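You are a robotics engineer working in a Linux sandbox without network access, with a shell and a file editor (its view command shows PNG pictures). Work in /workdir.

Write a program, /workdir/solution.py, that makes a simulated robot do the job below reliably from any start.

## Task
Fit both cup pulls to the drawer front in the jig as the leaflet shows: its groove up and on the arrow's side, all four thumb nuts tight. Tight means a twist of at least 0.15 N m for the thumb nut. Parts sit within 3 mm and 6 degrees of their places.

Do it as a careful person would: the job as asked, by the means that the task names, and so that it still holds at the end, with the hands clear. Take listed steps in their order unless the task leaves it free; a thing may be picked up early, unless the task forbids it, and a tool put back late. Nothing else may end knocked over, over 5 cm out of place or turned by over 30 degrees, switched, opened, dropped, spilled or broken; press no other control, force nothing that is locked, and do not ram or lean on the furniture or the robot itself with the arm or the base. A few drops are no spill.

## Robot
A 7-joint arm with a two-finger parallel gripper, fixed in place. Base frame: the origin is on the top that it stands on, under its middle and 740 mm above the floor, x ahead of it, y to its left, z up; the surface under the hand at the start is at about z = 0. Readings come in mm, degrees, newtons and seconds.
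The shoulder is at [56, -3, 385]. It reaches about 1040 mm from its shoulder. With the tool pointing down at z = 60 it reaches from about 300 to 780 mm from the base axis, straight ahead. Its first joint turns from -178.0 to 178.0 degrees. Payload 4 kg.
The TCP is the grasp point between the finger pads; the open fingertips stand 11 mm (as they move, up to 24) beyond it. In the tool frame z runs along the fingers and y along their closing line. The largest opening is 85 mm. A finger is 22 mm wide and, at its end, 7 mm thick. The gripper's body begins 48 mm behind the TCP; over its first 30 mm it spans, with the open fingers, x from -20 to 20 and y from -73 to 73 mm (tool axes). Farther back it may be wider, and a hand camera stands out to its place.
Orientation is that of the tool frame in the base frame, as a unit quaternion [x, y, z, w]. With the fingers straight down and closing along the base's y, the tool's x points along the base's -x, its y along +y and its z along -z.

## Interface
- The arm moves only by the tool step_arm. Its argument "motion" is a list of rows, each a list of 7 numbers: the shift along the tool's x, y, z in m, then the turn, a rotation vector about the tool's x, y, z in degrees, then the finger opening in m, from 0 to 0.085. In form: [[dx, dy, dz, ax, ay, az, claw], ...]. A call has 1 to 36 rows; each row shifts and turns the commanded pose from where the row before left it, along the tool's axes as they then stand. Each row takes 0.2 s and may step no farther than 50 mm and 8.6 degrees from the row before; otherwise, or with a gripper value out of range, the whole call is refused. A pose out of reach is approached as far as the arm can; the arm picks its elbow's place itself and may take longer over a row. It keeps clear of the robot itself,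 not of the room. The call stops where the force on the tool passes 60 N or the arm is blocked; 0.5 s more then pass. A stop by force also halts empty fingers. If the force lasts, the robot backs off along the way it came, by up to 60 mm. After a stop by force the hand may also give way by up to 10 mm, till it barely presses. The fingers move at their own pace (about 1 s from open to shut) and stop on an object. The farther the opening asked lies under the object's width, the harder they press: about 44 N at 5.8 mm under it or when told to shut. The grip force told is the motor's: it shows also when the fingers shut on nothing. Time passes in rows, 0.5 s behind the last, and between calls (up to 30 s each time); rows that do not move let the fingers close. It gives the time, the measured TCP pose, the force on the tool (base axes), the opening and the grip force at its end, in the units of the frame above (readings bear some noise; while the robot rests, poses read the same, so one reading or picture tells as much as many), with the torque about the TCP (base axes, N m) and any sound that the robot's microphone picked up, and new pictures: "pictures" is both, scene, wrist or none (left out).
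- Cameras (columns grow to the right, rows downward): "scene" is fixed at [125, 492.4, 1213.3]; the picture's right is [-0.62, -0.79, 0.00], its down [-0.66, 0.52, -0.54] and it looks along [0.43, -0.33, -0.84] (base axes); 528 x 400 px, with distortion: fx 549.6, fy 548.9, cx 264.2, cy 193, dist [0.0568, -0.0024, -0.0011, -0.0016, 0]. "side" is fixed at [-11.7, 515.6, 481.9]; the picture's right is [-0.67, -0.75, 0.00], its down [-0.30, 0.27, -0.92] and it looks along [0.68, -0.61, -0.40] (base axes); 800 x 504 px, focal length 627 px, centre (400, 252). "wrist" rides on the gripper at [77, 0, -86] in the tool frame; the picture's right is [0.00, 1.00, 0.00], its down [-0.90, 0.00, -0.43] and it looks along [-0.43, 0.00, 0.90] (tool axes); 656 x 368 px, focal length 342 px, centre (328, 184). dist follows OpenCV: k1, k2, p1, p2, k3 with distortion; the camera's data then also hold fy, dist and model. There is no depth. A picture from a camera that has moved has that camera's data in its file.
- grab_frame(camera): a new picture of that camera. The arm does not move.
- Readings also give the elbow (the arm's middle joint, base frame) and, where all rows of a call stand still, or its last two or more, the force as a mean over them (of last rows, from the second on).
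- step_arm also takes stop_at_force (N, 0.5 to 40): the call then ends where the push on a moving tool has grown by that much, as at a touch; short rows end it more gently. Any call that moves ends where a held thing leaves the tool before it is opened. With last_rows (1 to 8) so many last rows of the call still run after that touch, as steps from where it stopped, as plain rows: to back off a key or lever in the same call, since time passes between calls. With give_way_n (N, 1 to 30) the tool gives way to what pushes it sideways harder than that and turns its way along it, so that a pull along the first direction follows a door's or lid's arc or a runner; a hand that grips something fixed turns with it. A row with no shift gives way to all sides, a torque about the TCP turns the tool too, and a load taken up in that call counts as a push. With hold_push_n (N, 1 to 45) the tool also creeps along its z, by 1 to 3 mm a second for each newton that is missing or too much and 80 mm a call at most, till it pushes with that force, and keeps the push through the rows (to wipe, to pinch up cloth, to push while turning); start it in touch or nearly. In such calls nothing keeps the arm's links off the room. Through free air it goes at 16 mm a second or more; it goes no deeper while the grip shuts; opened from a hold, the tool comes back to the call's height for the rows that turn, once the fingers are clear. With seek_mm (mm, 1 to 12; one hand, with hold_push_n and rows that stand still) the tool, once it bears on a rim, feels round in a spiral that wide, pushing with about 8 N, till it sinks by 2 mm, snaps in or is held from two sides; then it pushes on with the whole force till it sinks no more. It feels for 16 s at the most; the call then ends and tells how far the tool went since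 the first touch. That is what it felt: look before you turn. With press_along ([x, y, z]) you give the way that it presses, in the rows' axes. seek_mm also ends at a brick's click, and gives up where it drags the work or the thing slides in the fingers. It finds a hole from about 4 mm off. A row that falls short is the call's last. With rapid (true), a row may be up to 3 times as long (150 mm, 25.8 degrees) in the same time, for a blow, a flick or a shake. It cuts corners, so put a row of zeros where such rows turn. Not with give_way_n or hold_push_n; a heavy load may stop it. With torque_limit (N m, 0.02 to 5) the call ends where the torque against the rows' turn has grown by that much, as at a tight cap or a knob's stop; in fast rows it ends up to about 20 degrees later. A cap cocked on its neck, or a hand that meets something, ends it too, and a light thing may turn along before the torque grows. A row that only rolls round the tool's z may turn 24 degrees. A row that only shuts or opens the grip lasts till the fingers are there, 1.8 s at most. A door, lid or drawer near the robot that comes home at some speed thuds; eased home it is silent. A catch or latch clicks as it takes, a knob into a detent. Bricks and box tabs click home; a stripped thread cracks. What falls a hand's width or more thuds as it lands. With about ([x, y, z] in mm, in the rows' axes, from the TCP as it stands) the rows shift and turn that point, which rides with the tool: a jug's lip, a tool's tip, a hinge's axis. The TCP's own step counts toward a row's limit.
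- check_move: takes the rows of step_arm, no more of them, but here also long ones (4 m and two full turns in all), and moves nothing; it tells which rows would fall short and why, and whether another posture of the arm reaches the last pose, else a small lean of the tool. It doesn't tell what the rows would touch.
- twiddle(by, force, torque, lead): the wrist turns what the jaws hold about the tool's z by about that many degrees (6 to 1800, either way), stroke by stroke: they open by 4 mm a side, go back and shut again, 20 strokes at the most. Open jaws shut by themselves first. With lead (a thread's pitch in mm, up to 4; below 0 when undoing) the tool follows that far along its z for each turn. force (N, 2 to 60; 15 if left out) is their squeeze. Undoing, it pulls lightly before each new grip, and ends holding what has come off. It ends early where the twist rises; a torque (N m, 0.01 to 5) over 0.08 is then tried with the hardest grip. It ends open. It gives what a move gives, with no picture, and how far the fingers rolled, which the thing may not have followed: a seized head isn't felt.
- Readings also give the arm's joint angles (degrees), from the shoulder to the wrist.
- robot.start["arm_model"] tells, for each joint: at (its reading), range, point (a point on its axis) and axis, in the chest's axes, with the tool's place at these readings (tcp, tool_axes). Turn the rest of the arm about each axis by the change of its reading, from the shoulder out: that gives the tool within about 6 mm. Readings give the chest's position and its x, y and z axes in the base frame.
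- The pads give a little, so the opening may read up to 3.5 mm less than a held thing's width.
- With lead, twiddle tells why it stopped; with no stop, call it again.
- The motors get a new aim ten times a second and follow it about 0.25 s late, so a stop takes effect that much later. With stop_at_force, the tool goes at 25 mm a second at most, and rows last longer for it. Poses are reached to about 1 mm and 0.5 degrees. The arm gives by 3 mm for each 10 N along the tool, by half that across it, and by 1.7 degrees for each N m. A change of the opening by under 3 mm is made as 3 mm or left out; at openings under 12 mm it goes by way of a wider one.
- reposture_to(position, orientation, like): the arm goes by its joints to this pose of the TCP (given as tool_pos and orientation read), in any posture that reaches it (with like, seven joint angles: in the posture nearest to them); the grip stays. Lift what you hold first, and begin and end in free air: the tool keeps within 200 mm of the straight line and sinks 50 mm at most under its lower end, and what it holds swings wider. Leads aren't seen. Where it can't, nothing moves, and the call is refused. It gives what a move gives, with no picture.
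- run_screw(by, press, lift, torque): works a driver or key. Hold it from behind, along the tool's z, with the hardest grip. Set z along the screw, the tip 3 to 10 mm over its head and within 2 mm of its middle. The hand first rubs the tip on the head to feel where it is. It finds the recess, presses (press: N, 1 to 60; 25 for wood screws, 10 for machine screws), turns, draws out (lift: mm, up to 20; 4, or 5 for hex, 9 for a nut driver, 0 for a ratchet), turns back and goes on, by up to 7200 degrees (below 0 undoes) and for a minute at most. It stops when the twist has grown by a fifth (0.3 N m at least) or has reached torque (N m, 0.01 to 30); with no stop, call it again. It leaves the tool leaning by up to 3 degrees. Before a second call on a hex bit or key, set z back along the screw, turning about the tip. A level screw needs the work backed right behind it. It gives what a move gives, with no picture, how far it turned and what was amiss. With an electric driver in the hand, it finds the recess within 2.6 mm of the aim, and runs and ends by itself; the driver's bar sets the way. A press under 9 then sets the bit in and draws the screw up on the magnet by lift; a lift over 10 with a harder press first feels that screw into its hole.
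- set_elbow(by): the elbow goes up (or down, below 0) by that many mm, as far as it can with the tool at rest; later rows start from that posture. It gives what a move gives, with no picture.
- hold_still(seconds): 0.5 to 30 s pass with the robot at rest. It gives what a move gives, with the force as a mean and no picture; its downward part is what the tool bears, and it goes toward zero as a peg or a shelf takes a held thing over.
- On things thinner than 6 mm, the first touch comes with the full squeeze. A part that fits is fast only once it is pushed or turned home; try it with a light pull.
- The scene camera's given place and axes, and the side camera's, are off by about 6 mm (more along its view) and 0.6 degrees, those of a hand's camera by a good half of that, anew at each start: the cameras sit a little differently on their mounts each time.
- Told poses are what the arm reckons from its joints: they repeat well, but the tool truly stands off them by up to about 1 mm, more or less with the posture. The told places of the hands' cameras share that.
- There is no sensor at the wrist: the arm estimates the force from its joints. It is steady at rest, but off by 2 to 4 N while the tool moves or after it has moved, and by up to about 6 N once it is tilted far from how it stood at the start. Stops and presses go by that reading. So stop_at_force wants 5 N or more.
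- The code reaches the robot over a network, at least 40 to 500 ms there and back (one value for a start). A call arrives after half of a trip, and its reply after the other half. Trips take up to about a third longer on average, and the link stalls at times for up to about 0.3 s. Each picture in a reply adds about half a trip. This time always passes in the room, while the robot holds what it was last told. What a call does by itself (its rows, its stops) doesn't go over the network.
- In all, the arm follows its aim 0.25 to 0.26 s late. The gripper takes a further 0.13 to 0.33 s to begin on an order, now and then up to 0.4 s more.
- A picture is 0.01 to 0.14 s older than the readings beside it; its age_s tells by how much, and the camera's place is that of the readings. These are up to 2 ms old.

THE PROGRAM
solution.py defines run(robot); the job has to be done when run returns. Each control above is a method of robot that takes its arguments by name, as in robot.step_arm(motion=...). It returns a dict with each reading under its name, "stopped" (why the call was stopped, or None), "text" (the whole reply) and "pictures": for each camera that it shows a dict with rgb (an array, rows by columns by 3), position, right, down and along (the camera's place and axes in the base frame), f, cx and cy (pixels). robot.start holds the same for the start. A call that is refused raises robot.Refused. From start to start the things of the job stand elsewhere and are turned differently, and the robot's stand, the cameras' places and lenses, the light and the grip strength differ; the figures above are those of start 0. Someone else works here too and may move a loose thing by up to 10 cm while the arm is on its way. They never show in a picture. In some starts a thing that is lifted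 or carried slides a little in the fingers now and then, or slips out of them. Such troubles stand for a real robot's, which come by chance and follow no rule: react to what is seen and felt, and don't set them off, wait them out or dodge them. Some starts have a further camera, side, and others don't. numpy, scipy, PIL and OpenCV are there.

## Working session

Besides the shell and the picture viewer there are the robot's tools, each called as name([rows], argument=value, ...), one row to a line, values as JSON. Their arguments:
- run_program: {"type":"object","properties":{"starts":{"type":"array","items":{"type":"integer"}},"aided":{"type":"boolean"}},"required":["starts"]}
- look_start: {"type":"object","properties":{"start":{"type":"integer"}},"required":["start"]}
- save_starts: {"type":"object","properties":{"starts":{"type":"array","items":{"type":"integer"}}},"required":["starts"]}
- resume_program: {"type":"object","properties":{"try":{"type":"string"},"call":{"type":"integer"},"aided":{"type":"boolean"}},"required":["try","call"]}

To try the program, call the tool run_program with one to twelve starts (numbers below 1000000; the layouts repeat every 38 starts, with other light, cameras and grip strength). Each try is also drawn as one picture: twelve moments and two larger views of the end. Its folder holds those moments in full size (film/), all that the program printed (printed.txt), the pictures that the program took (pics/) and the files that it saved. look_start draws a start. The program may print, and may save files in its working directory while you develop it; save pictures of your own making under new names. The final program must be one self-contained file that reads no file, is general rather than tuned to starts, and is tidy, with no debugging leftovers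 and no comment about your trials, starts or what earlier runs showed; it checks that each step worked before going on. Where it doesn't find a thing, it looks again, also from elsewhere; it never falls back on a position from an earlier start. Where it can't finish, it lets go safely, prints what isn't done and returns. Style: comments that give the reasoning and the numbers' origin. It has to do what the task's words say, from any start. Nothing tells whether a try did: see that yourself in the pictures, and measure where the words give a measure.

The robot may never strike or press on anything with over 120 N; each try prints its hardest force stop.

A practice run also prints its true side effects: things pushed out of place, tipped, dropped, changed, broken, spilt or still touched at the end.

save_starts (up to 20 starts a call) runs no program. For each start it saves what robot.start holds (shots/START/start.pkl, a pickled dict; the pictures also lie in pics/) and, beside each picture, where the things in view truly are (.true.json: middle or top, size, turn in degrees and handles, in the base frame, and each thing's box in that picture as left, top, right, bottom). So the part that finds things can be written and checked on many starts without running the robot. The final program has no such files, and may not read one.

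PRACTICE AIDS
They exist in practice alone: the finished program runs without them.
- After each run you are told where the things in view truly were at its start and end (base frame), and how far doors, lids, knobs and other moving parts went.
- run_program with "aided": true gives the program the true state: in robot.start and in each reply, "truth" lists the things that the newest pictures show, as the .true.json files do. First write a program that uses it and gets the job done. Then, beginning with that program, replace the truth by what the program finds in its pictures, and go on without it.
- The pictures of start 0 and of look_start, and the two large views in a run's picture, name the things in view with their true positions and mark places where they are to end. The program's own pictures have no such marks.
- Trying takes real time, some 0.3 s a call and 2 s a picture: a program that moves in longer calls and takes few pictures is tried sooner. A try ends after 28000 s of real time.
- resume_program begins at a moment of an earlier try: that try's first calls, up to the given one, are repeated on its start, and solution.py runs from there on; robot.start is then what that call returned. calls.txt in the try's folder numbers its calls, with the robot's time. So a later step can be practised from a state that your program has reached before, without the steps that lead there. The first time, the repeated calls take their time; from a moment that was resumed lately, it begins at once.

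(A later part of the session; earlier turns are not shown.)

View /workdir/v/a.png

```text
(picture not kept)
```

View /workdir/v/b.png

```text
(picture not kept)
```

```bash
cd /workdir; mkdir -p dev; cat > dev/base.py <<'EOF'
import math, pickle, time
import numpy as np
from scipy.spatial.transform import Rotation as Rot

def rz(d): return Rot.from_euler('z', d, degrees=True).as_matrix()
def ry(d): return Rot.from_euler('y', d, degrees=True).as_matrix()
def rx(d): return Rot.from_euler('x', d, degrees=True).as_matrix()
DOWN = np.diag([-1., 1., -1.])
def ori(yaw=0, lean=0):
    """lean>0: fingers point towards +x of base"""
    return ry(-lean) @ rz(yaw) @ DOWN

class Arm:
    def __init__(s, robot):
        s.r = robot; s.claw = 85.; s.log = []
        s.take(robot.start)
    def take(s, rep, tag=''):
        s.rep = rep
        s.p = np.array(rep['tool_pos'], float); s.R = Rot.from_quat(rep['orientation']).as_matrix()
        s.log.append((tag, rep))
        return rep
    def rows(s, p0, R0, p, R, claw, mm=45, deg=8):
        rv = Rot.from_matrix(R0.T @ R).as_rotvec(degrees=True)
        n = max(1, math.ceil(np.linalg.norm(p - p0) / mm), math.ceil(np.linalg.norm(rv) / deg))
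        out = []; Rc = R0; dR = Rot.from_rotvec(rv / n, degrees=True).as_matrix()
        for i in range(n):
            out.append([*(Rc.T @ (p - p0) / n / 1000), *(rv / n), claw / 1000]); Rc = Rc @ dR
        return [[float(x) for x in r] for r in out]
    def go(s, p, R=None, claw=None, mm=45, deg=8, tag='', still=0, **kw):
        p = np.array(p, float); R = s.R if R is None else R
        if claw is not None: s.claw = claw
        rows = s.rows(s.p, s.R, p, R, s.claw, mm, deg) + [[0]*6 + [s.claw/1000]] * still
        while rows:
            k = dict(kw)
            if len(rows) > 36: k.pop('pictures', None)
            rep = s.take(s.r.step_arm(motion=rows[:36], **k), tag); rows = rows[36:]
            if rep['stopped']: break
        print(tag, 't', rep['time'], 'p', s.p, 'err', np.round(s.p - p, 1), np.round(Rot.from_matrix(s.R @ R.T).as_rotvec(degrees=True), 2), 'F', rep['contact_force'], 'T', rep['torque'], 'w', rep['grip_width'], rep['gripper_force'], 'q', rep['joint angles'], rep['stopped'] or '')
        return rep
    def save(s):
        pickle.dump(s.log, open('log.pkl', 'wb'))
EOF
cat > dev/e1.py <<'EOF'
def run(robot):
    a = Arm(robot)
    print([m for m in dir(robot) if not m.startswith('_')])
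    W = dict(pictures='wrist')
    a.go([480, -40, 260], ori(0), **W)
    print(a.rep['text']); print(a.rep.keys()); print(a.rep.get('truth'))
    a.go([480, -40, 260], ori(0), **W)
    a.go([480, -40, 260], ori(0), still=3, **W)
    a.go([400, -20, 120], ori(0), **W)
    a.go([400, 45, 60], ori(0), **W)
    a.go([400, -80, 60], ori(0), **W)
    a.go([600, -80, 130], ori(0), **W)
    a.go([600, -40, 80], ori(0), **W)
    a.go([720, -80, 130], ori(0), **W)
    a.go([720, -40, 130], ori(90), **W)
    a.go([650, -10, 130], ori(90), **W)
    a.go([650, -40, 200], ori(175), **W)
    a.go([650, -40, 130], ori(180), **W)
    a.go([900, -30, 150], ori(180, 35), **W)
    a.go([915, 25, 90], ori(180, 35), **W)
    a.go([915, -90, 90], ori(180, 35), **W)
    a.go([725, -40, 90], ori(180, 35), **W)
    a.go([575, -40, 90], ori(180, 35), **W)
    a.go([650, -143, 120], ori(180, 25), **W)
    a.go([400, -20, 120], ori(180, 0), **W)
    a.go([400, -20, 200], ori(180, 0), claw=0, still=5, **W)
    a.save()
EOF
cat dev/base.py dev/e1.py > solution.py
```

```text
(no output)
```

run_program(starts=[2], aided=true)

```text
start 2: the program ran to its end; ended at 27 s after 21 calls; force stops 0; side effects: none; picture: runs/004_start2/film.png
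truly, at the start (base frame, mm): drawer front middle [650.0, -143.0, 27.0], turned -180.0 degrees; copper cup pull middle [915.0, -90.0, 41.0], turned -180.0 degrees; copper cup pull middle [915.0, 25.0, 41.0], turned -180.0 degrees; thick washer middle [415.0, -110.0, 19.0], turned -180.0 degrees; thick washer middle [355.0, -110.0, 19.0], turned -180.0 degrees; thick washer middle [415.0, -55.0, 19.0], turned -180.0 degrees; thick washer middle [355.0, -55.0, 19.0], turned -180.0 degrees; thumb nut middle [415.0, 15.0, 16.0], turned 180.0 degrees; thumb nut middle [355.0, 15.0, 16.0], turned 180.0 degrees; thumb nut middle [417.0, 60.0, 16.0], turned 44.0 degrees; thumb nut middle [355.0, 75.0, 16.0], turned 180.0 degrees; pull jig middle [650.0, -40.0, 32.0], turned -180.0 degrees; drawer project board middle [650.0, -20.0, 19.0], turned -180.0 degrees
truly, at the end (base frame, mm): drawer front middle [650.0, -143.0, 27.0], turned -180.0 degrees; copper cup pull middle [915.0, -90.0, 41.0], turned -180.0 degrees; copper cup pull middle [915.0, 25.0, 41.0], turned -180.0 degrees; thick washer middle [415.0, -110.0, 19.0], turned -180.0 degrees; thick washer middle [355.0, -110.0, 19.0], turned -180.0 degrees; thick washer middle [415.0, -55.0, 19.0], turned -180.0 degrees; thick washer middle [355.0, -55.0, 19.0], turned -180.0 degrees; thumb nut middle [415.0, 15.0, 16.0], turned 180.0 degrees; thumb nut middle [355.0, 15.0, 16.0], turned 180.0 degrees; thumb nut middle [417.0, 60.0, 16.0], turned 44.0 degrees; thumb nut middle [355.0, 75.0, 16.0], turned 180.0 degrees; pull jig middle [650.0, -40.0, 32.0], turned -180.0 degrees; drawer project board middle [650.0, -20.0, 19.0], turned -180.0 degrees; drawer leaflet middle [632.0, -358.0, 133.0], turned 165.0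 degrees
 err [-0.3  0.  -0.4] [0. 0. 0.] F [0.3, 0.8, -1.9] T [-0.04, -0.07, -0.06] w 85.2 0.0 q [-19.2, 57.9, -26.5, 85.5, 32.6, 44.5, 159.8] 
 t 14.2 p [719.  -79.6 131. ] err [-1.   0.4  1. ] [0.23 0.23 0.11] F [-1.4, 0.4, -1.1] T [0.09, -0.31, -0.14] w 85.2 0.0 q [-17.2, 67.4, -29.9, 49.4, 29.3, 69.3, 173.5] 
 t 16.5 p [719.6 -72.3 129.9] err [ -0.4 -32.3  -0.1] [ -0.17   0.   -71.36] F [0.6, -1.2, -0.8] T [0.27, -0.03, 0.04] w 85.2 0.1 q [-26.1, 85.9, -89.4, 49.1, 86.6, 92.3, 175.6] 
 t 17.4 p [719.2 -72.  129.9] err [ 69.2 -62.   -0.1] [ -0.17  -0.17 -70.77] F [-0.3, -0.5, -1.0] T [0.21, -0.18, 0.02] w 85.2 0.1 q [-26.0, 88.5, -96.2, 49.6, 93.1, 95.7, 175.7] 
 t 18.2 p [719.2 -72.  129.8] err [ 69.2 -32.  -70.2] [-1.0000e-02 -3.2000e-01 -1.5577e+02] F [-0.3, -0.4, -1.0] T [0.2, -0.17, 0.05] w 85.2 0.0 q [-26.0, 88.5, -96.1, 49.6, 93.0, 95.6, 175.7] 
 t 19.1 p [719.2 -72.1 129.8] err [ 69.2 -32.1  -0.2] [  -0.     -0.33 -160.77] F [-0.4, -0.5, -0.9] T [0.19, -0.18, 0.06] w 85.2 0.1 q [-26.0, 88.5, -96.1, 49.6, 93.0, 95.6, 175.7] 
 t 20.0 p [719.2 -72.1 129.8] err [-180.8  -42.1  -20.2] [  48.54    7.91 -153.94] F [-0.4, -0.5, -1.1] T [0.2, -0.2, 0.03] w 85.2 0.1 q [-26.0, 88.5, -96.1, 49.6, 93.0, 95.6, 175.7] 
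 t 21.1 p [719.2 -72.1 129.8] err [-195.8  -97.1   39.8] [  48.54    7.91 -153.94] F [-0.3, -0.4, -1.0] T [0.19, -0.18, 0.04] w 85.2 0.1 q [-26.0, 88.5, -96.1, 49.6, 93.0, 95.6, 175.7] 
 t 22.0 p [719.2 -72.1 129.8] err [-195.8   17.9   39.8] [  48.54    7.91 -153.94] F [-0.3, -0.4, -0.9] T [0.19, -0.19, 0.03] w 85.2 0.2 q [-26.0, 88.5, -96.1, 49.6, 93.0, 95.6, 175.7] 
 t 22.9 p [718.7 -73.1 129.9] err [ -6.3 -33.1  39.9] [  48.69    7.91 -153.89] F [1.8, -1.6, -1.6] T [0.37, 0.16, 0.05] w 85.2 0.0 q [-26.1, 89.4, -98.4, 49.8, 95.1, 96.7, 175.7] 
 t 23.9 p [717.9 -72.5 130.2] err [142.9 -32.5  40.2] [  48.73    7.73 -153.45] F [0.3, -1.0, -1.6] T [0.32, 0.06, 0.03] w 85.2 0.1 q [-26.3, 88.5, -96.2, 50.5, 93.3, 95.6, 175.5] 
 t 24.8 p [717.9 -72.5 130.2] err [67.9 70.5 10.2] [  35.1     5.37 -156.81] F [0.3, -1.1, -1.5] T [0.33, 0.04, 0.03] w 85.2 0.1 q [-26.3, 88.5, -96.2, 50.5, 93.3, 95.6, 175.5] 
 t 25.6 p [717.  -72.1 130. ] err [317.  -52.1  10. ] [   0.32   -0.65 -159.96] F [1.3, -2.1, -3.1] T [0.43, 0.15, 0.02] w 85.2 0.1 q [-26.5, 88.5, -96.1, 50.9, 93.2, 95.6, 175.8] 
 t 27.1 p [714.8 -71.8 130. ] err [314.8 -51.8 -70. ] [   0.49   -0.81 -159.85] F [-0.4, 0.0, -2.6] T [0.08, -0.1, 0.04] w 2.0 1.1 q [-26.8, 88.5, -96.0, 51.8, 93.1, 95.5, 175.3]
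```

```bash
cd /workdir; ls runs/004_start2 runs/004_start2/pics | head -40; head -c 5000 runs/004_start2/printed.txt | cut -c1-1200
```

```text
runs/004_start2:
calls.txt
film
film.png
log.pkl
pics
printed.txt
solution.py

runs/004_start2/pics:
000_scene.json
000_scene.png
000_side.json
000_side.png
000_wrist.json
000_wrist.png
001_wrist.json
001_wrist.png
002_wrist.json
002_wrist.png
003_wrist.json
003_wrist.png
004_wrist.json
004_wrist.png
006_wrist.json
006_wrist.png
007_wrist.json
007_wrist.png
008_wrist.json
008_wrist.png
010_wrist.json
010_wrist.png
011_wrist.json
011_wrist.png
012_wrist.json
012_wrist.png
013_wrist.json
013_wrist.png
015_wrist.json
015_wrist.png
['Refused', 'start']
 t 2.0 p [479.8 -39.7 260.1] err [-0.2  0.3  0.1] [0.11 0.   0.  ] F [1.1, -0.7, -1.1] T [0.27, 0.13, -0.06] w 85.2 0.1 q [-29.3, 29.2, -34.0, 103.1, 19.6, 53.7, 167.0] 
time: 2.0
tool_pos: [479.8, -39.7, 260.1]
orientation: [0.0, 1.0, 0.001, 0.0]
contact_force: [1.1, -0.7, -1.1]
torque: [0.27, 0.13, -0.06]
grip_width: 85.2
gripper_force: 0.1
joint angles: [-29.3, 29.2, -34.0, 103.1, 19.6, 53.7, 167.0]
elbow: [233.2, -104.9, 754.0]
joints allow a turn about the tool's z of: [360.0, -50.0]
chest position: [-0.1, 0.1, 384.8]
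chest axes: [[1.0, -0.0001, 0.0], [0.0001, 1.0, 0.0], [0.0, 0.0, 1.0]]
dict_keys(['stopped', 'text', 'time', 'tool_pos', 'orientation', 'contact_force', 'torque', 'grip_width', 'gripper_force', 'joint angles', 'elbow', "joints allow a turn about the tool's z of", 'chest position', 'chest axes', 'truth', 'pictures'])
[{'name': 'drawer front', 'centre': [650.0, -143.0, 27.0], 'size': [300.0, 58.0, 16.0], 'yaw': -180.0, 'tilt': 0, 'foot_top_z': [19.0, 35.0]}, {'name': 'copper cup pull', 'centre': [915.0, -90.0, 41.0], 'size': [104.0, 42.0, 57.0], 'yaw': -180.0, 'tilt': 0, 'foot_top_z': [13.0, 70.0]}, {'name': 'copper cup pull', 'centre': [915.0, 25.0, 41.0], 'size': [104.0, 42.0, 57.0], 'yaw': -180.0, 'tilt': 0, 'foot_top_z': [13.0, 70.0]}, {'name': 'thick washer', 'centre': [415.0, -110.0, 19.0], 'size': [18.0, 18.0, 3.0], 'yaw': -180.0, 'tilt': 0, 'foot_top_z': [17.0, 20.0]}, {'name': 'thick washer', 'centre': [355.0, -110.0, 19.0], 'size': [18.0, 18.0, 3.0], 'yaw': -180.0, 'tilt': 0, 'foot_top_z': [17.0, 20.0]}, {'name': 'thick washer', 'centre': [415.0, -55.0, 19.0], 'size': [18.0, 18.0, 3.0], 'yaw': -180.0, 'tilt': 0, 'foot_top_z': [17.0, 20.0]}, {'name': 'thick washer', 'centre': [355.0, -55.0, 19.0], 'size': [18.0, 18.0, 3.0], 'yaw': -180.0, 'tilt': 0, 'foot_top_z': [17.0, 20.0]}, {'name': 'thumb nut', 'centre': [415.0, 15.0, 16.0], 'size': [22.0, 22.0, 13.0], 'yaw': 180.0, 'tilt': 0, 'foot_top_z': [9.0, 22.0]}, {'name': 'thumb nut', 'centre': [355.0, 15.0, 16.0], 'size': [22.0, 22.0, 13.0
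 t 2.9 p [480.4 -40.6 260.3] err [ 0.4 -0.6  0.3] [0. 0. 0.] F [0.0, 1.7, -1.9] T [-0.07, -0.05, -0.02] w 85.2 0.0 q [-29.2, 29.3, -33.9, 102.9, 19.7, 53.8, 166.9] 
 t 4.5 p [479.5 -40.1 259.1] err [-0.5 -0.1 -0.9] [0. 0. 0.] F [-2.6, -0.2, 0.5] T [0.18, -0.51, -0.03] w 85.2 0.0 q [-29.1, 29.3, -33.8, 103.2, 19.8, 53.5, 166.8] 
 t 6.0 p [400.2 -19.5 119.7] err [ 0.2  0.5 -0.3] [0. 0. 0.] F [-1.0, -1.0, -2.1] T [0.32, -0.13, -0.03] w 85.2 0.0 q [-18.6, 37.6, -20.5, 126.0, 34.9, 21.9, 149.2] 
 t 7.0 p [399.8  44.5  60.8] err [-0.2 -0.5  0.8] [0.   0.11 0.  ] F [-0.8, 0.8, -1.9] T [-0.02, -0.3, 0.02] w 85.2 0.0 q [0.6, 45.8, -9.1, 126.3, 38.5, 10.5, 135.0] 
 t 9.1 p [401.  -79.2  60.4] err [1.  0.8 0.4] [0.   0.   0.11] F [0.5, -0.8, -1.1] T [0.17, 0.04, -0.11] w 85.2 0.0 q [-21.9, 46.4, -11.8, 125.0, 42.9, 12.5, 151.6] 
 t 11.5 p [599.7 -81.6 129.7] err [-0.3 -1.6 -0.3] [0. 0. 0.] F [-1.0, -1.4, -2.0] T [0.31, -0.16, -0.07] w 85.2 0.0 q [-25.4, 54.0, -30.4, 83.7, 31.8, 51.0, 165.1] 
 t 12.8 p [599.7 -40.   79.6] err [-0.3  0.  -0.4] [0. 0. 0.] F [0.3, 0.8, -1.9] T [-0.04, -0.07, -0.06] w 85.2 0.0 q [-19.2, 57.9, -26.5, 85.5, 32.6, 44.5, 159.8] 
 t 14.2 p [719.  -79.6 131. ] err [-1.   0.4  1. ] [0.23 0.23 0.11] F [-1.4, 0.4, -1.1] T [0.09, -0.31, -0.14] w 85.2 0.0 q [-17.2, 67.4, -29.9, 49.4, 29.3, 69.3, 173.5] 
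 t 16.5 p [719.6 -72.3 129.9] err [ -0.4 -32.3  -0.1] [ -0.17   0.   -71.36] F [0.6, -1.2, -0.8] T [0.27, -0.03, 0.04] w 85.2 0.1 q [-26.1, 85.9, -89.4, 49.1, 86.6, 92.3, 175.6] 
 t 17.4 p [719.2 -72.  129.9] err [ 69.2 -62.   -0.1] [ -0.17  -0.17 -70.77] F [-0.3, -0.5, -1.0] T [0.21, -0.18, 0.02] w 85.2 0.1 q [-26.0, 88.5, -96.2, 49.6, 93.1, 95.7, 175.7] 
 t 18.2 p [719.2 -72.  129.8] err [ 69.2 -32.  -70.2] [-1.0000e-02 -3.2000e-01 -1.5577e+02] F [-0.3, -0.4, -1.0] T [0.2, -0.17, 0.05] w 85.2 0.0 q [-26.0, 88.5, -96.1, 49.6, 93.0, 95.6, 175.7] 
 t 19.1 p [719.2 -72.1 129.8] err [ 69.2 -32.1  -0.2] [  -0.     -0.33 -160.77] F [-0.4, -0.5, -0.9] T [0.19, -0.18, 0.06] w 85.2 0.1 q [-26.0, 88.5, -96.1, 49.6, 93.0, 95.6, 175.7] 
 t 20.0 p [719.2 -72.1 129.8] err [-180.8  -42.1  -20.2] [  48.54    7.91 -153.94] F [-0.4, -0.5, -1.1] T [0.2
```

```bash
cd /workdir; cat > dev/e1.py <<'EOF'
def run(robot):
    a = Arm(robot)
    W = dict(pictures='wrist', still=2)
    q = Rot.from_matrix(ori(180)).as_quat()
    a.take(robot.reposture_to(position=[500, -40, 300], orientation=[float(x) for x in q], like=[0, 30, 0, 100, 0, 50, 0]))
    print(a.rep['text'])
    a.go([600, -40, 330], ori(180, 25), **W)
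    a.go([400, -20, 120], ori(180), **W)
    a.go([400, 45, 50], ori(180), **W)
    a.go([400, -80, 50], ori(180), **W)
    a.go([500, -80, 130], ori(180), **W)
    a.go([600, -80, 130], ori(180), **W)
    a.go([575, -40, 80], ori(180), **W)
    a.go([720, -80, 130], ori(180), **W)
    a.go([680, -40, 130], ori(90), **W)
    a.go([650, -10, 130], ori(180), **W)
    a.go([900, -30, 150], ori(180, 35), **W)
    a.go([915, 25, 90], ori(180, 35), **W)
    a.go([915, -90, 90], ori(180, 35), **W)
    a.go([725, -40, 90], ori(180, 35), **W)
    a.go([575, -40, 90], ori(180, 35), **W)
    a.go([650, -143, 120], ori(180, 25), **W)
    a.go([600, -40, 120], ori(180, 0), claw=0, **W)
    def st(d, n=0):
        p0 = a.p.copy()
        a.take(robot.step_arm(motion=[[d[0]/1000, d[1]/1000, d[2]/1000, 0, 0, 0, 0]] + [[0]*7]*n))
        print('step', d, n, a.rep['time'], a.p, np.round(a.R.T @ (a.p - p0), 1), a.rep['contact_force'])
    for i in range(4): st([0, 0, 0])
    for i in range(5): st([0.3, 0, 0])
    for i in range(5): st([-0.3, 0, 0])
    for i in range(4): st([0, 0.3, 0], 2)
    for i in range(4): st([0, -0.3, 0], 2)
    for i in range(3): st([0, 0, 5], 2)
    for i in range(3): st([0, 0, -5], 2)
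    for i in range(2):
        a.take(robot.hold_still(seconds=1)); print('hold', a.p, a.rep['contact_force'])
    a.save()
EOF
cat dev/base.py dev/e1.py > solution.py
```

```text
(no output)
```

run_program(starts=[2])

```text
start 2: the program ran to its end; ended at 74 s after 48 calls; force stops 0; side effects: none; picture: runs/005_start2/film.png
truly, at the start (base frame, mm): drawer front middle [650.0, -143.0, 27.0], turned -180.0 degrees; copper cup pull middle [915.0, -90.0, 41.0], turned -180.0 degrees; copper cup pull middle [915.0, 25.0, 41.0], turned -180.0 degrees; thick washer middle [415.0, -110.0, 19.0], turned -180.0 degrees; thick washer middle [355.0, -110.0, 19.0], turned -180.0 degrees; thick washer middle [415.0, -55.0, 19.0], turned -180.0 degrees; thick washer middle [355.0, -55.0, 19.0], turned -180.0 degrees; thumb nut middle [415.0, 15.0, 16.0], turned 180.0 degrees; thumb nut middle [355.0, 15.0, 16.0], turned 180.0 degrees; thumb nut middle [417.0, 60.0, 16.0], turned 44.0 degrees; thumb nut middle [355.0, 75.0, 16.0], turned 180.0 degrees; pull jig middle [650.0, -40.0, 32.0], turned -180.0 degrees; drawer project board middle [650.0, -20.0, 19.0], turned -180.0 degrees
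truly, at the end (base frame, mm): drawer front middle [650.0, -143.0, 27.0], turned -180.0 degrees; copper cup pull middle [915.0, -90.0, 41.0], turned -180.0 degrees; copper cup pull middle [915.0, 25.0, 41.0], turned -180.0 degrees; thick washer middle [415.0, -110.0, 19.0], turned -180.0 degrees; thick washer middle [355.0, -110.0, 19.0], turned -180.0 degrees; thick washer middle [415.0, -55.0, 19.0], turned -180.0 degrees; thick washer middle [355.0, -55.0, 19.0], turned -180.0 degrees; thumb nut middle [464.0, -38.0, 16.0], turned -178.0 degrees; thumb nut middle [355.0, 15.0, 16.0], turned -180.0 degrees; thumb nut middle [417.0, 60.0, 16.0], turned 44.0 degrees; thumb nut middle [355.0, 75.0, 16.0], turned -180.0 degrees; pull jig middle [650.0, -40.0, 32.0], turned -180.0 degrees; drawer project board middle [650.0, -20.0, 19.0], turned -180.0 degrees; drawer leaflet middle [632.0, -358.0, 133.0], turned 165.0 degrees
.22, -0.1] w 85.2 0.1 q [-26.2, 49.4, -13.6, 99.2, 13.1, 8.6, 7.1] 
 t 42.2 p [600.2 -39.7 119.9] err [ 0.2  0.3 -0.1] [0.11 0.23 0.  ] F [-1.1, -1.1, -1.1] T [0.35, -0.33, 0.04] w 0.0 29.6 q [-9.2, 50.7, -8.4, 85.3, 9.2, 44.8, -2.7] 
step [0, 0, 0] 0 43.1 [600.3 -39.7 119.9] [ 0.1 -0.  -0. ] [-1.1, -1.0, -1.2]
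step [0, 0, 0] 0 43.9 [600.3 -39.7 119.9] [0. 0. 0.] [-1.1, -1.0, -1.3]
step [0, 0, 0] 0 44.7 [600.3 -39.7 119.9] [0. 0. 0.] [-1.0, -1.1, -1.2]
step [0, 0, 0] 0 45.5 [600.3 -39.7 119.9] [0. 0. 0.] [-1.1, -1.1, -1.2]
step [0.3, 0, 0] 0 46.4 [600.3 -39.7 119.9] [0. 0. 0.] [-1.1, -1.1, -1.2]
step [0.3, 0, 0] 0 47.2 [600.9 -39.9 120. ] [ 0.6  0.2 -0.1] [-0.3, -0.7, -1.1]
step [0.3, 0, 0] 0 48.0 [600.9 -39.8 120.2] [-0.  -0.1 -0.2] [-0.2, -0.7, -1.0]
step [0.3, 0, 0] 0 48.8 [600.9 -39.8 120.2] [0. 0. 0.] [-0.1, -0.8, -1.0]
step [0.3, 0, 0] 0 49.7 [601.7 -39.7 119.9] [ 0.8 -0.1  0.3] [-2.1, -0.4, -0.8]
step [-0.3, 0, 0] 0 50.5 [601.8 -39.8 120.2] [ 0.1  0.1 -0.3] [-2.0, -0.3, -0.7]
step [-0.3, 0, 0] 0 51.3 [601.8 -39.8 120.2] [0. 0. 0.] [-2.1, -0.3, -0.8]
step [-0.3, 0, 0] 0 52.1 [601.  -39.3 120.2] [-0.8 -0.5  0. ] [-1.9, -0.8, -1.9]
step [-0.3, 0, 0] 0 53.0 [601.1 -39.4 120.3] [ 0.1  0.1 -0.1] [-1.9, -0.9, -1.8]
step [-0.3, 0, 0] 0 53.8 [601.  -39.4 120.2] [-0.1  0.   0.1] [-2.0, -0.9, -1.9]
step [0, 0.3, 0] 2 55.0 [600.5 -40.2 120.5] [-0.5  0.8 -0.3] [-0.8, -1.0, -1.2]
step [0, 0.3, 0] 2 56.2 [600.5 -40.1 120.4] [ 0.  -0.1  0.1] [-0.8, -1.0, -1.1]
step [0, 0.3, 0] 2 57.5 [600.4 -40.1 120.4] [-0.1  0.   0. ] [-0.8, -1.2, -1.1]
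step [0, 0.3, 0] 2 58.7 [600.3 -41.2 120.1] [-0.1  1.1  0.3] [-0.6, -1.2, -1.5]
step [0, -0.3, 0] 2 59.9 [600.3 -41.2 120. ] [0.  0.  0.1] [-0.6, -1.1, -1.4]
step [0, -0.3, 0] 2 61.1 [600.4 -40.  120. ] [ 0.1 -1.2  0. ] [-1.0, -2.3, -0.3]
step [0, -0.3, 0] 2 62.3 [600.5 -40.  120.1] [ 0.1 -0.  -0.1] [-1.0, -2.4, -0.2]
step [0, -0.3, 0] 2 63.5 [600.5 -40.  120.1] [0. 0. 0.] [-1.0, -2.3, -0.2]
step [0, 0, 5] 2 64.8 [600.2 -39.6 114.8] [-0.3 -0.4  5.3] [-0.4, 1.3, -1.2]
step [0, 0, 5] 2 66.0 [600.2 -39.5 110.1] [ 0.  -0.1  4.7] [0.2, 0.7, -0.5]
step [0, 0, 5] 2 67.2 [599.9 -39.7 105.1] [-0.3  0.2  5. ] [-0.1, 0.5, -1.8]
step [0, 0, -5] 2 68.4 [600.2 -39.7 110.6] [ 0.3 -0.  -5.5] [-1.5, 0.1, -1.4]
step [0, 0, -5] 2 69.7 [600.2 -39.7 115.2] [-0.  -0.  -4.6] [-0.2, -0.5, -1.8]
step [0, 0, -5] 2 70.9 [600.2 -39.8 120. ] [-0.   0.1 -4.8] [0.3, -0.1, -2.4]
hold [600.2 -39.8 120. ] [0.3, 0.0, -2.5]
hold [600.2 -39.8 120. ] [0.4, 0.0, -2.4]
```

```bash
cd /workdir; cut -c1-220 runs/005_start2/printed.txt | sed -n 1,30p; cat > dev/mont.py <<'EOF'
import sys,glob
from PIL import Image, ImageDraw
def mont(files,out,cols=3,scale=1.0,crop=None):
    ims=[Image.open(f).convert('RGB') for f in files]
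    if crop: ims=[i.crop(crop) for i in ims]
    w,h=int(ims[0].width*scale),int(ims[0].height*scale)
    M=Image.new('RGB',(w*cols,h*((len(ims)+cols-1)//cols)))
    for k,(f,im) in enumerate(zip(files,ims)):
        im=im.resize((w,h),Image.LANCZOS); ImageDraw.Draw(im).text((4,4),f.split('/')[-1],fill=(255,255,0))
        M.paste(im,(w*(k%cols),h*(k//cols)))
    M.save(out)
if __name__=='__main__':
    mont(sys.argv[4:],sys.argv[1],int(sys.argv[2]),float(sys.argv[3]))
EOF
ls runs/005_start2/pics/*wrist.png | tr '\n' ' '; F=($(ls runs/005_start2/pics/*wrist.png)); python3 dev/mont.py v/a.png 3 1 ${F[@]:1:9};  python3 dev/mont.py v/b.png 3 1 ${F[@]:10:9}
```

```text
time: 7.5
tool_pos: [500.2, -39.8, 299.9]
orientation: [1.0, 0.001, -0.001, -0.002]
contact_force: [-1.3, 0.5, -0.5]
torque: [-0.04, -0.27, 0.04]
grip_width: 85.2
gripper_force: 0.0
joint angles: [-5.9, 24.1, -0.6, 96.5, 0.0, 59.6, 5.4]
elbow: [230.0, -23.0, 769.2]
chest position: [-0.1, 0.1, 384.8]
chest axes: [[1.0, 0.0, 0.0], [0.0, 1.0, 0.0], [0.0, 0.0, 1.0]]
 t 9.3 p [599.2 -40.5 330.1] err [-0.8 -0.5  0.1] [-0.31  0.18 -0.19] F [-0.6, -0.1, -0.1] T [-0.02, -0.04, -0.11] w 85.2 0.2 q [-7.1, 20.3, -2.0, 102.2, -2.4, 32.7, 6.9] 
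 t 11.8 p [401.7 -19.8 118.7] err [ 1.7  0.2 -1.3] [ 0.23 -0.57  0.23] F [-0.4, -1.0, -1.6] T [0.3, -0.1, -0.03] w 85.2 0.0 q [-4.0, 35.4, -0.2, 126.9, -0.3, 17.2, 4.2] 
 t 13.4 p [399.8  44.8  50.4] err [-0.2 -0.2  0.4] [-0.11  0.23  0.11] F [1.0, -1.8, -0.7] T [0.37, 0.07, -0.02] w 85.2 0.1 q [7.9, 46.9, 0.7, 126.4, -4.1, 6.9, -3.2] 
 t 15.1 p [398.4 -80.   50.3] err [-1.6  0.   0.3] [ 0.    0.34 -0.34] F [-0.4, 0.8, -2.2] T [-0.07, -0.04, -0.04] w 85.2 0.0 q [-14.0, 47.1, -0.7, 125.3, 4.6, 7.9, 8.5] 
 t 16.8 p [500.2 -80.  130.6] err [0.2 0.  0.6] [-0.11  0.    0.11] F [0.2, -0.8, -2.1] T [0.15, -0.03, -0.08] w 85.2 0.0 q [-12.0, 40.9, -2.4, 105.9, 3.1, 33.3, 7.8] 
 t 18.5 p [600.8 -79.8 130. ] err [0.8 0.2 0. ] [ 0.11 -0.46  0.  ] F [0.0, 1.8, -2.3] T [-0.19, 0.05, 0.01] w 85.2 0.2 q [-10.0, 49.4, -2.3, 84.8, 2.2, 45.4, 6.9] 
 t 20.0 p [574.4 -40.2  79.9] err [-0.6 -0.2 -0.1] [-0.11  0.23  0.  ] F [0.2, 0.2, -1.7] T [0.05, -0.13, 0.03] w 85.2 0.2 q [-5.5, 52.1, -1.5, 91.8, 2.2, 36.2, 2.8] 
 t 22.1 p [720.2 -80.1 130.5] err [ 0.2 -0.1  0.5] [-0.11  0.23  0.  ] F [-0.2, -0.9, -0.1] T [0.11, -0.09, 0.01] w 85.2 0.0 q [-7.5, 64.2, -1.4, 49.8, 1.5, 66.1, 6.3] 
 t 25.6 p [679.6 -40.2 130.5] err [-0.4 -0.2  0.5] [ 0.24 -0.41  0.  ] F [-1.8, -0.2, -1.3] T [0.13, -0.36, -0.02] w 85.2 0.1 q [4.5, 58.1, 18.2, 65.8, -18.4, 58.4, -74.8] 
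 t 29.1 p [649.9  -9.9 130.6] err [-0.1  0.1  0.6] [ 0.11 -0.   -0.11] F [0.0, -0.5, -1.2] T [0.21, -0.14, -0.05] w 85.2 0.0 q [-2.8, 54.2, -3.2, 73.3, 3.2, 52.5, -1.1] 
 t 31.3 p [900.4 -29.5 149.5] err [ 0.4  0.5 -0.5] [-0.11  0.09 -0.03] F [-1.0, 0.5, -0.1] T [-0.13, -0.27, -0.21] w 85.2 0.0 q [-3.9, 66.8, -3.5, 51.2, 3.0, 27.1, 1.2] 
 t 32.8 p [914.6  25.3  89.7] err [-0.4  0.3 -0.3] [-0.11  0.09 -0.03] F [-1.2, -0.7, 0.5] T [0.06, -0.11, -0.06] w 85.2 0.1 q [2.1, 74.2, 0.2, 45.5, 2.8, 25.5, -4.4] 
 t 34.5 p [915.4 -90.6  89.7] err [ 0.4 -0.6 -0.3] [-0.07  0.09 -0.14] F [-1.3, 0.1, 0.1] T [-0.06, -0.29, -0.18] w 85.2 0.1 q [-9.9, 75.6, -7.3, 42.6, 2.8, 27.4, 8.1] 
 t 36.6 p [724.5 -40.2  90.6] err [-0.5 -0.2  0.6] [ 0.04 -0.17  0.25] F [-1.3, 0.5, 0.2] T [-0.03, -0.28, -0.14] w 85.2 0.0 q [-7.9, 55.5, -4.4, 97.6, 2.1, -8.0, 4.6] 
 t 38.5 p [575.  -40.1  90.1] err [ 0.  -0.1  0.1] [ 0.07 -0.17 -0.22] F [-0.9, 0.9, 0.3] T [-0.1, -0.16, -0.22] w 85.2 0.1 q [-10.2, 49.9, -4.3, 126.8, 2.9, -31.4, 5.3] 
 t 40.3 p [ 650.4 -143.1  119.3] err [ 0.4 -0.1 -0.7] [ 0.06 -0.07  0.25] F [-2.0, 0.4, 1.4] T [-0.02, -0.22, -0.1] w 85.2 0.1 q [-26.2, 49.4, -13.6, 99.2, 13.1, 8.6, 7.1] 
 t 42.2 p [600.2 -39.7 119.9] err [ 0.2  0.3 -0.1] [0.11 0.23 0.  ] F [-1.1, -1.1, -1.1] T [0.35, -0.33, 0.04] w 0.0 29.6 q [-9.2, 50.7, -8.4, 85.3, 9.2, 44.8, -2.7] 
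step [0, 0, 0] 0 43.1 [600.3 -39.7 119.9] [ 0.1 -0.  -0. ] [-1.1, -1.0, -1.2]
step [0, 0, 0] 0 43.9 [600.3 -39.7 119.9] [0. 0. 0.] [-1.1, -1.0, -1.3]
runs/005_start2/pics/000_wrist.png runs/005_start2/pics/003_wrist.png runs/005_start2/pics/004_wrist.png runs/005_start2/pics/005_wrist.png runs/005_start2/pics/007_wrist.png runs/005_start2/pics/008_wrist.png runs/005_start2/pics/009_wrist.png runs/005_start2/pics/011_wrist.png runs/005_start2/pics/012_wrist.png runs/005_start2/pics/013_wrist.png runs/005_start2/pics/015_wrist.png runs/005_start2/pics/016_wrist.png runs/005_start2/pics/018_wrist.png runs/005_start2/pics/019_wrist.png runs/005_start2/pics/020_wrist.png runs/005_start2/pics/022_wrist.png runs/005_start2/pics/023_wrist.png runs/005_start2/pics/024_wrist.png 
```

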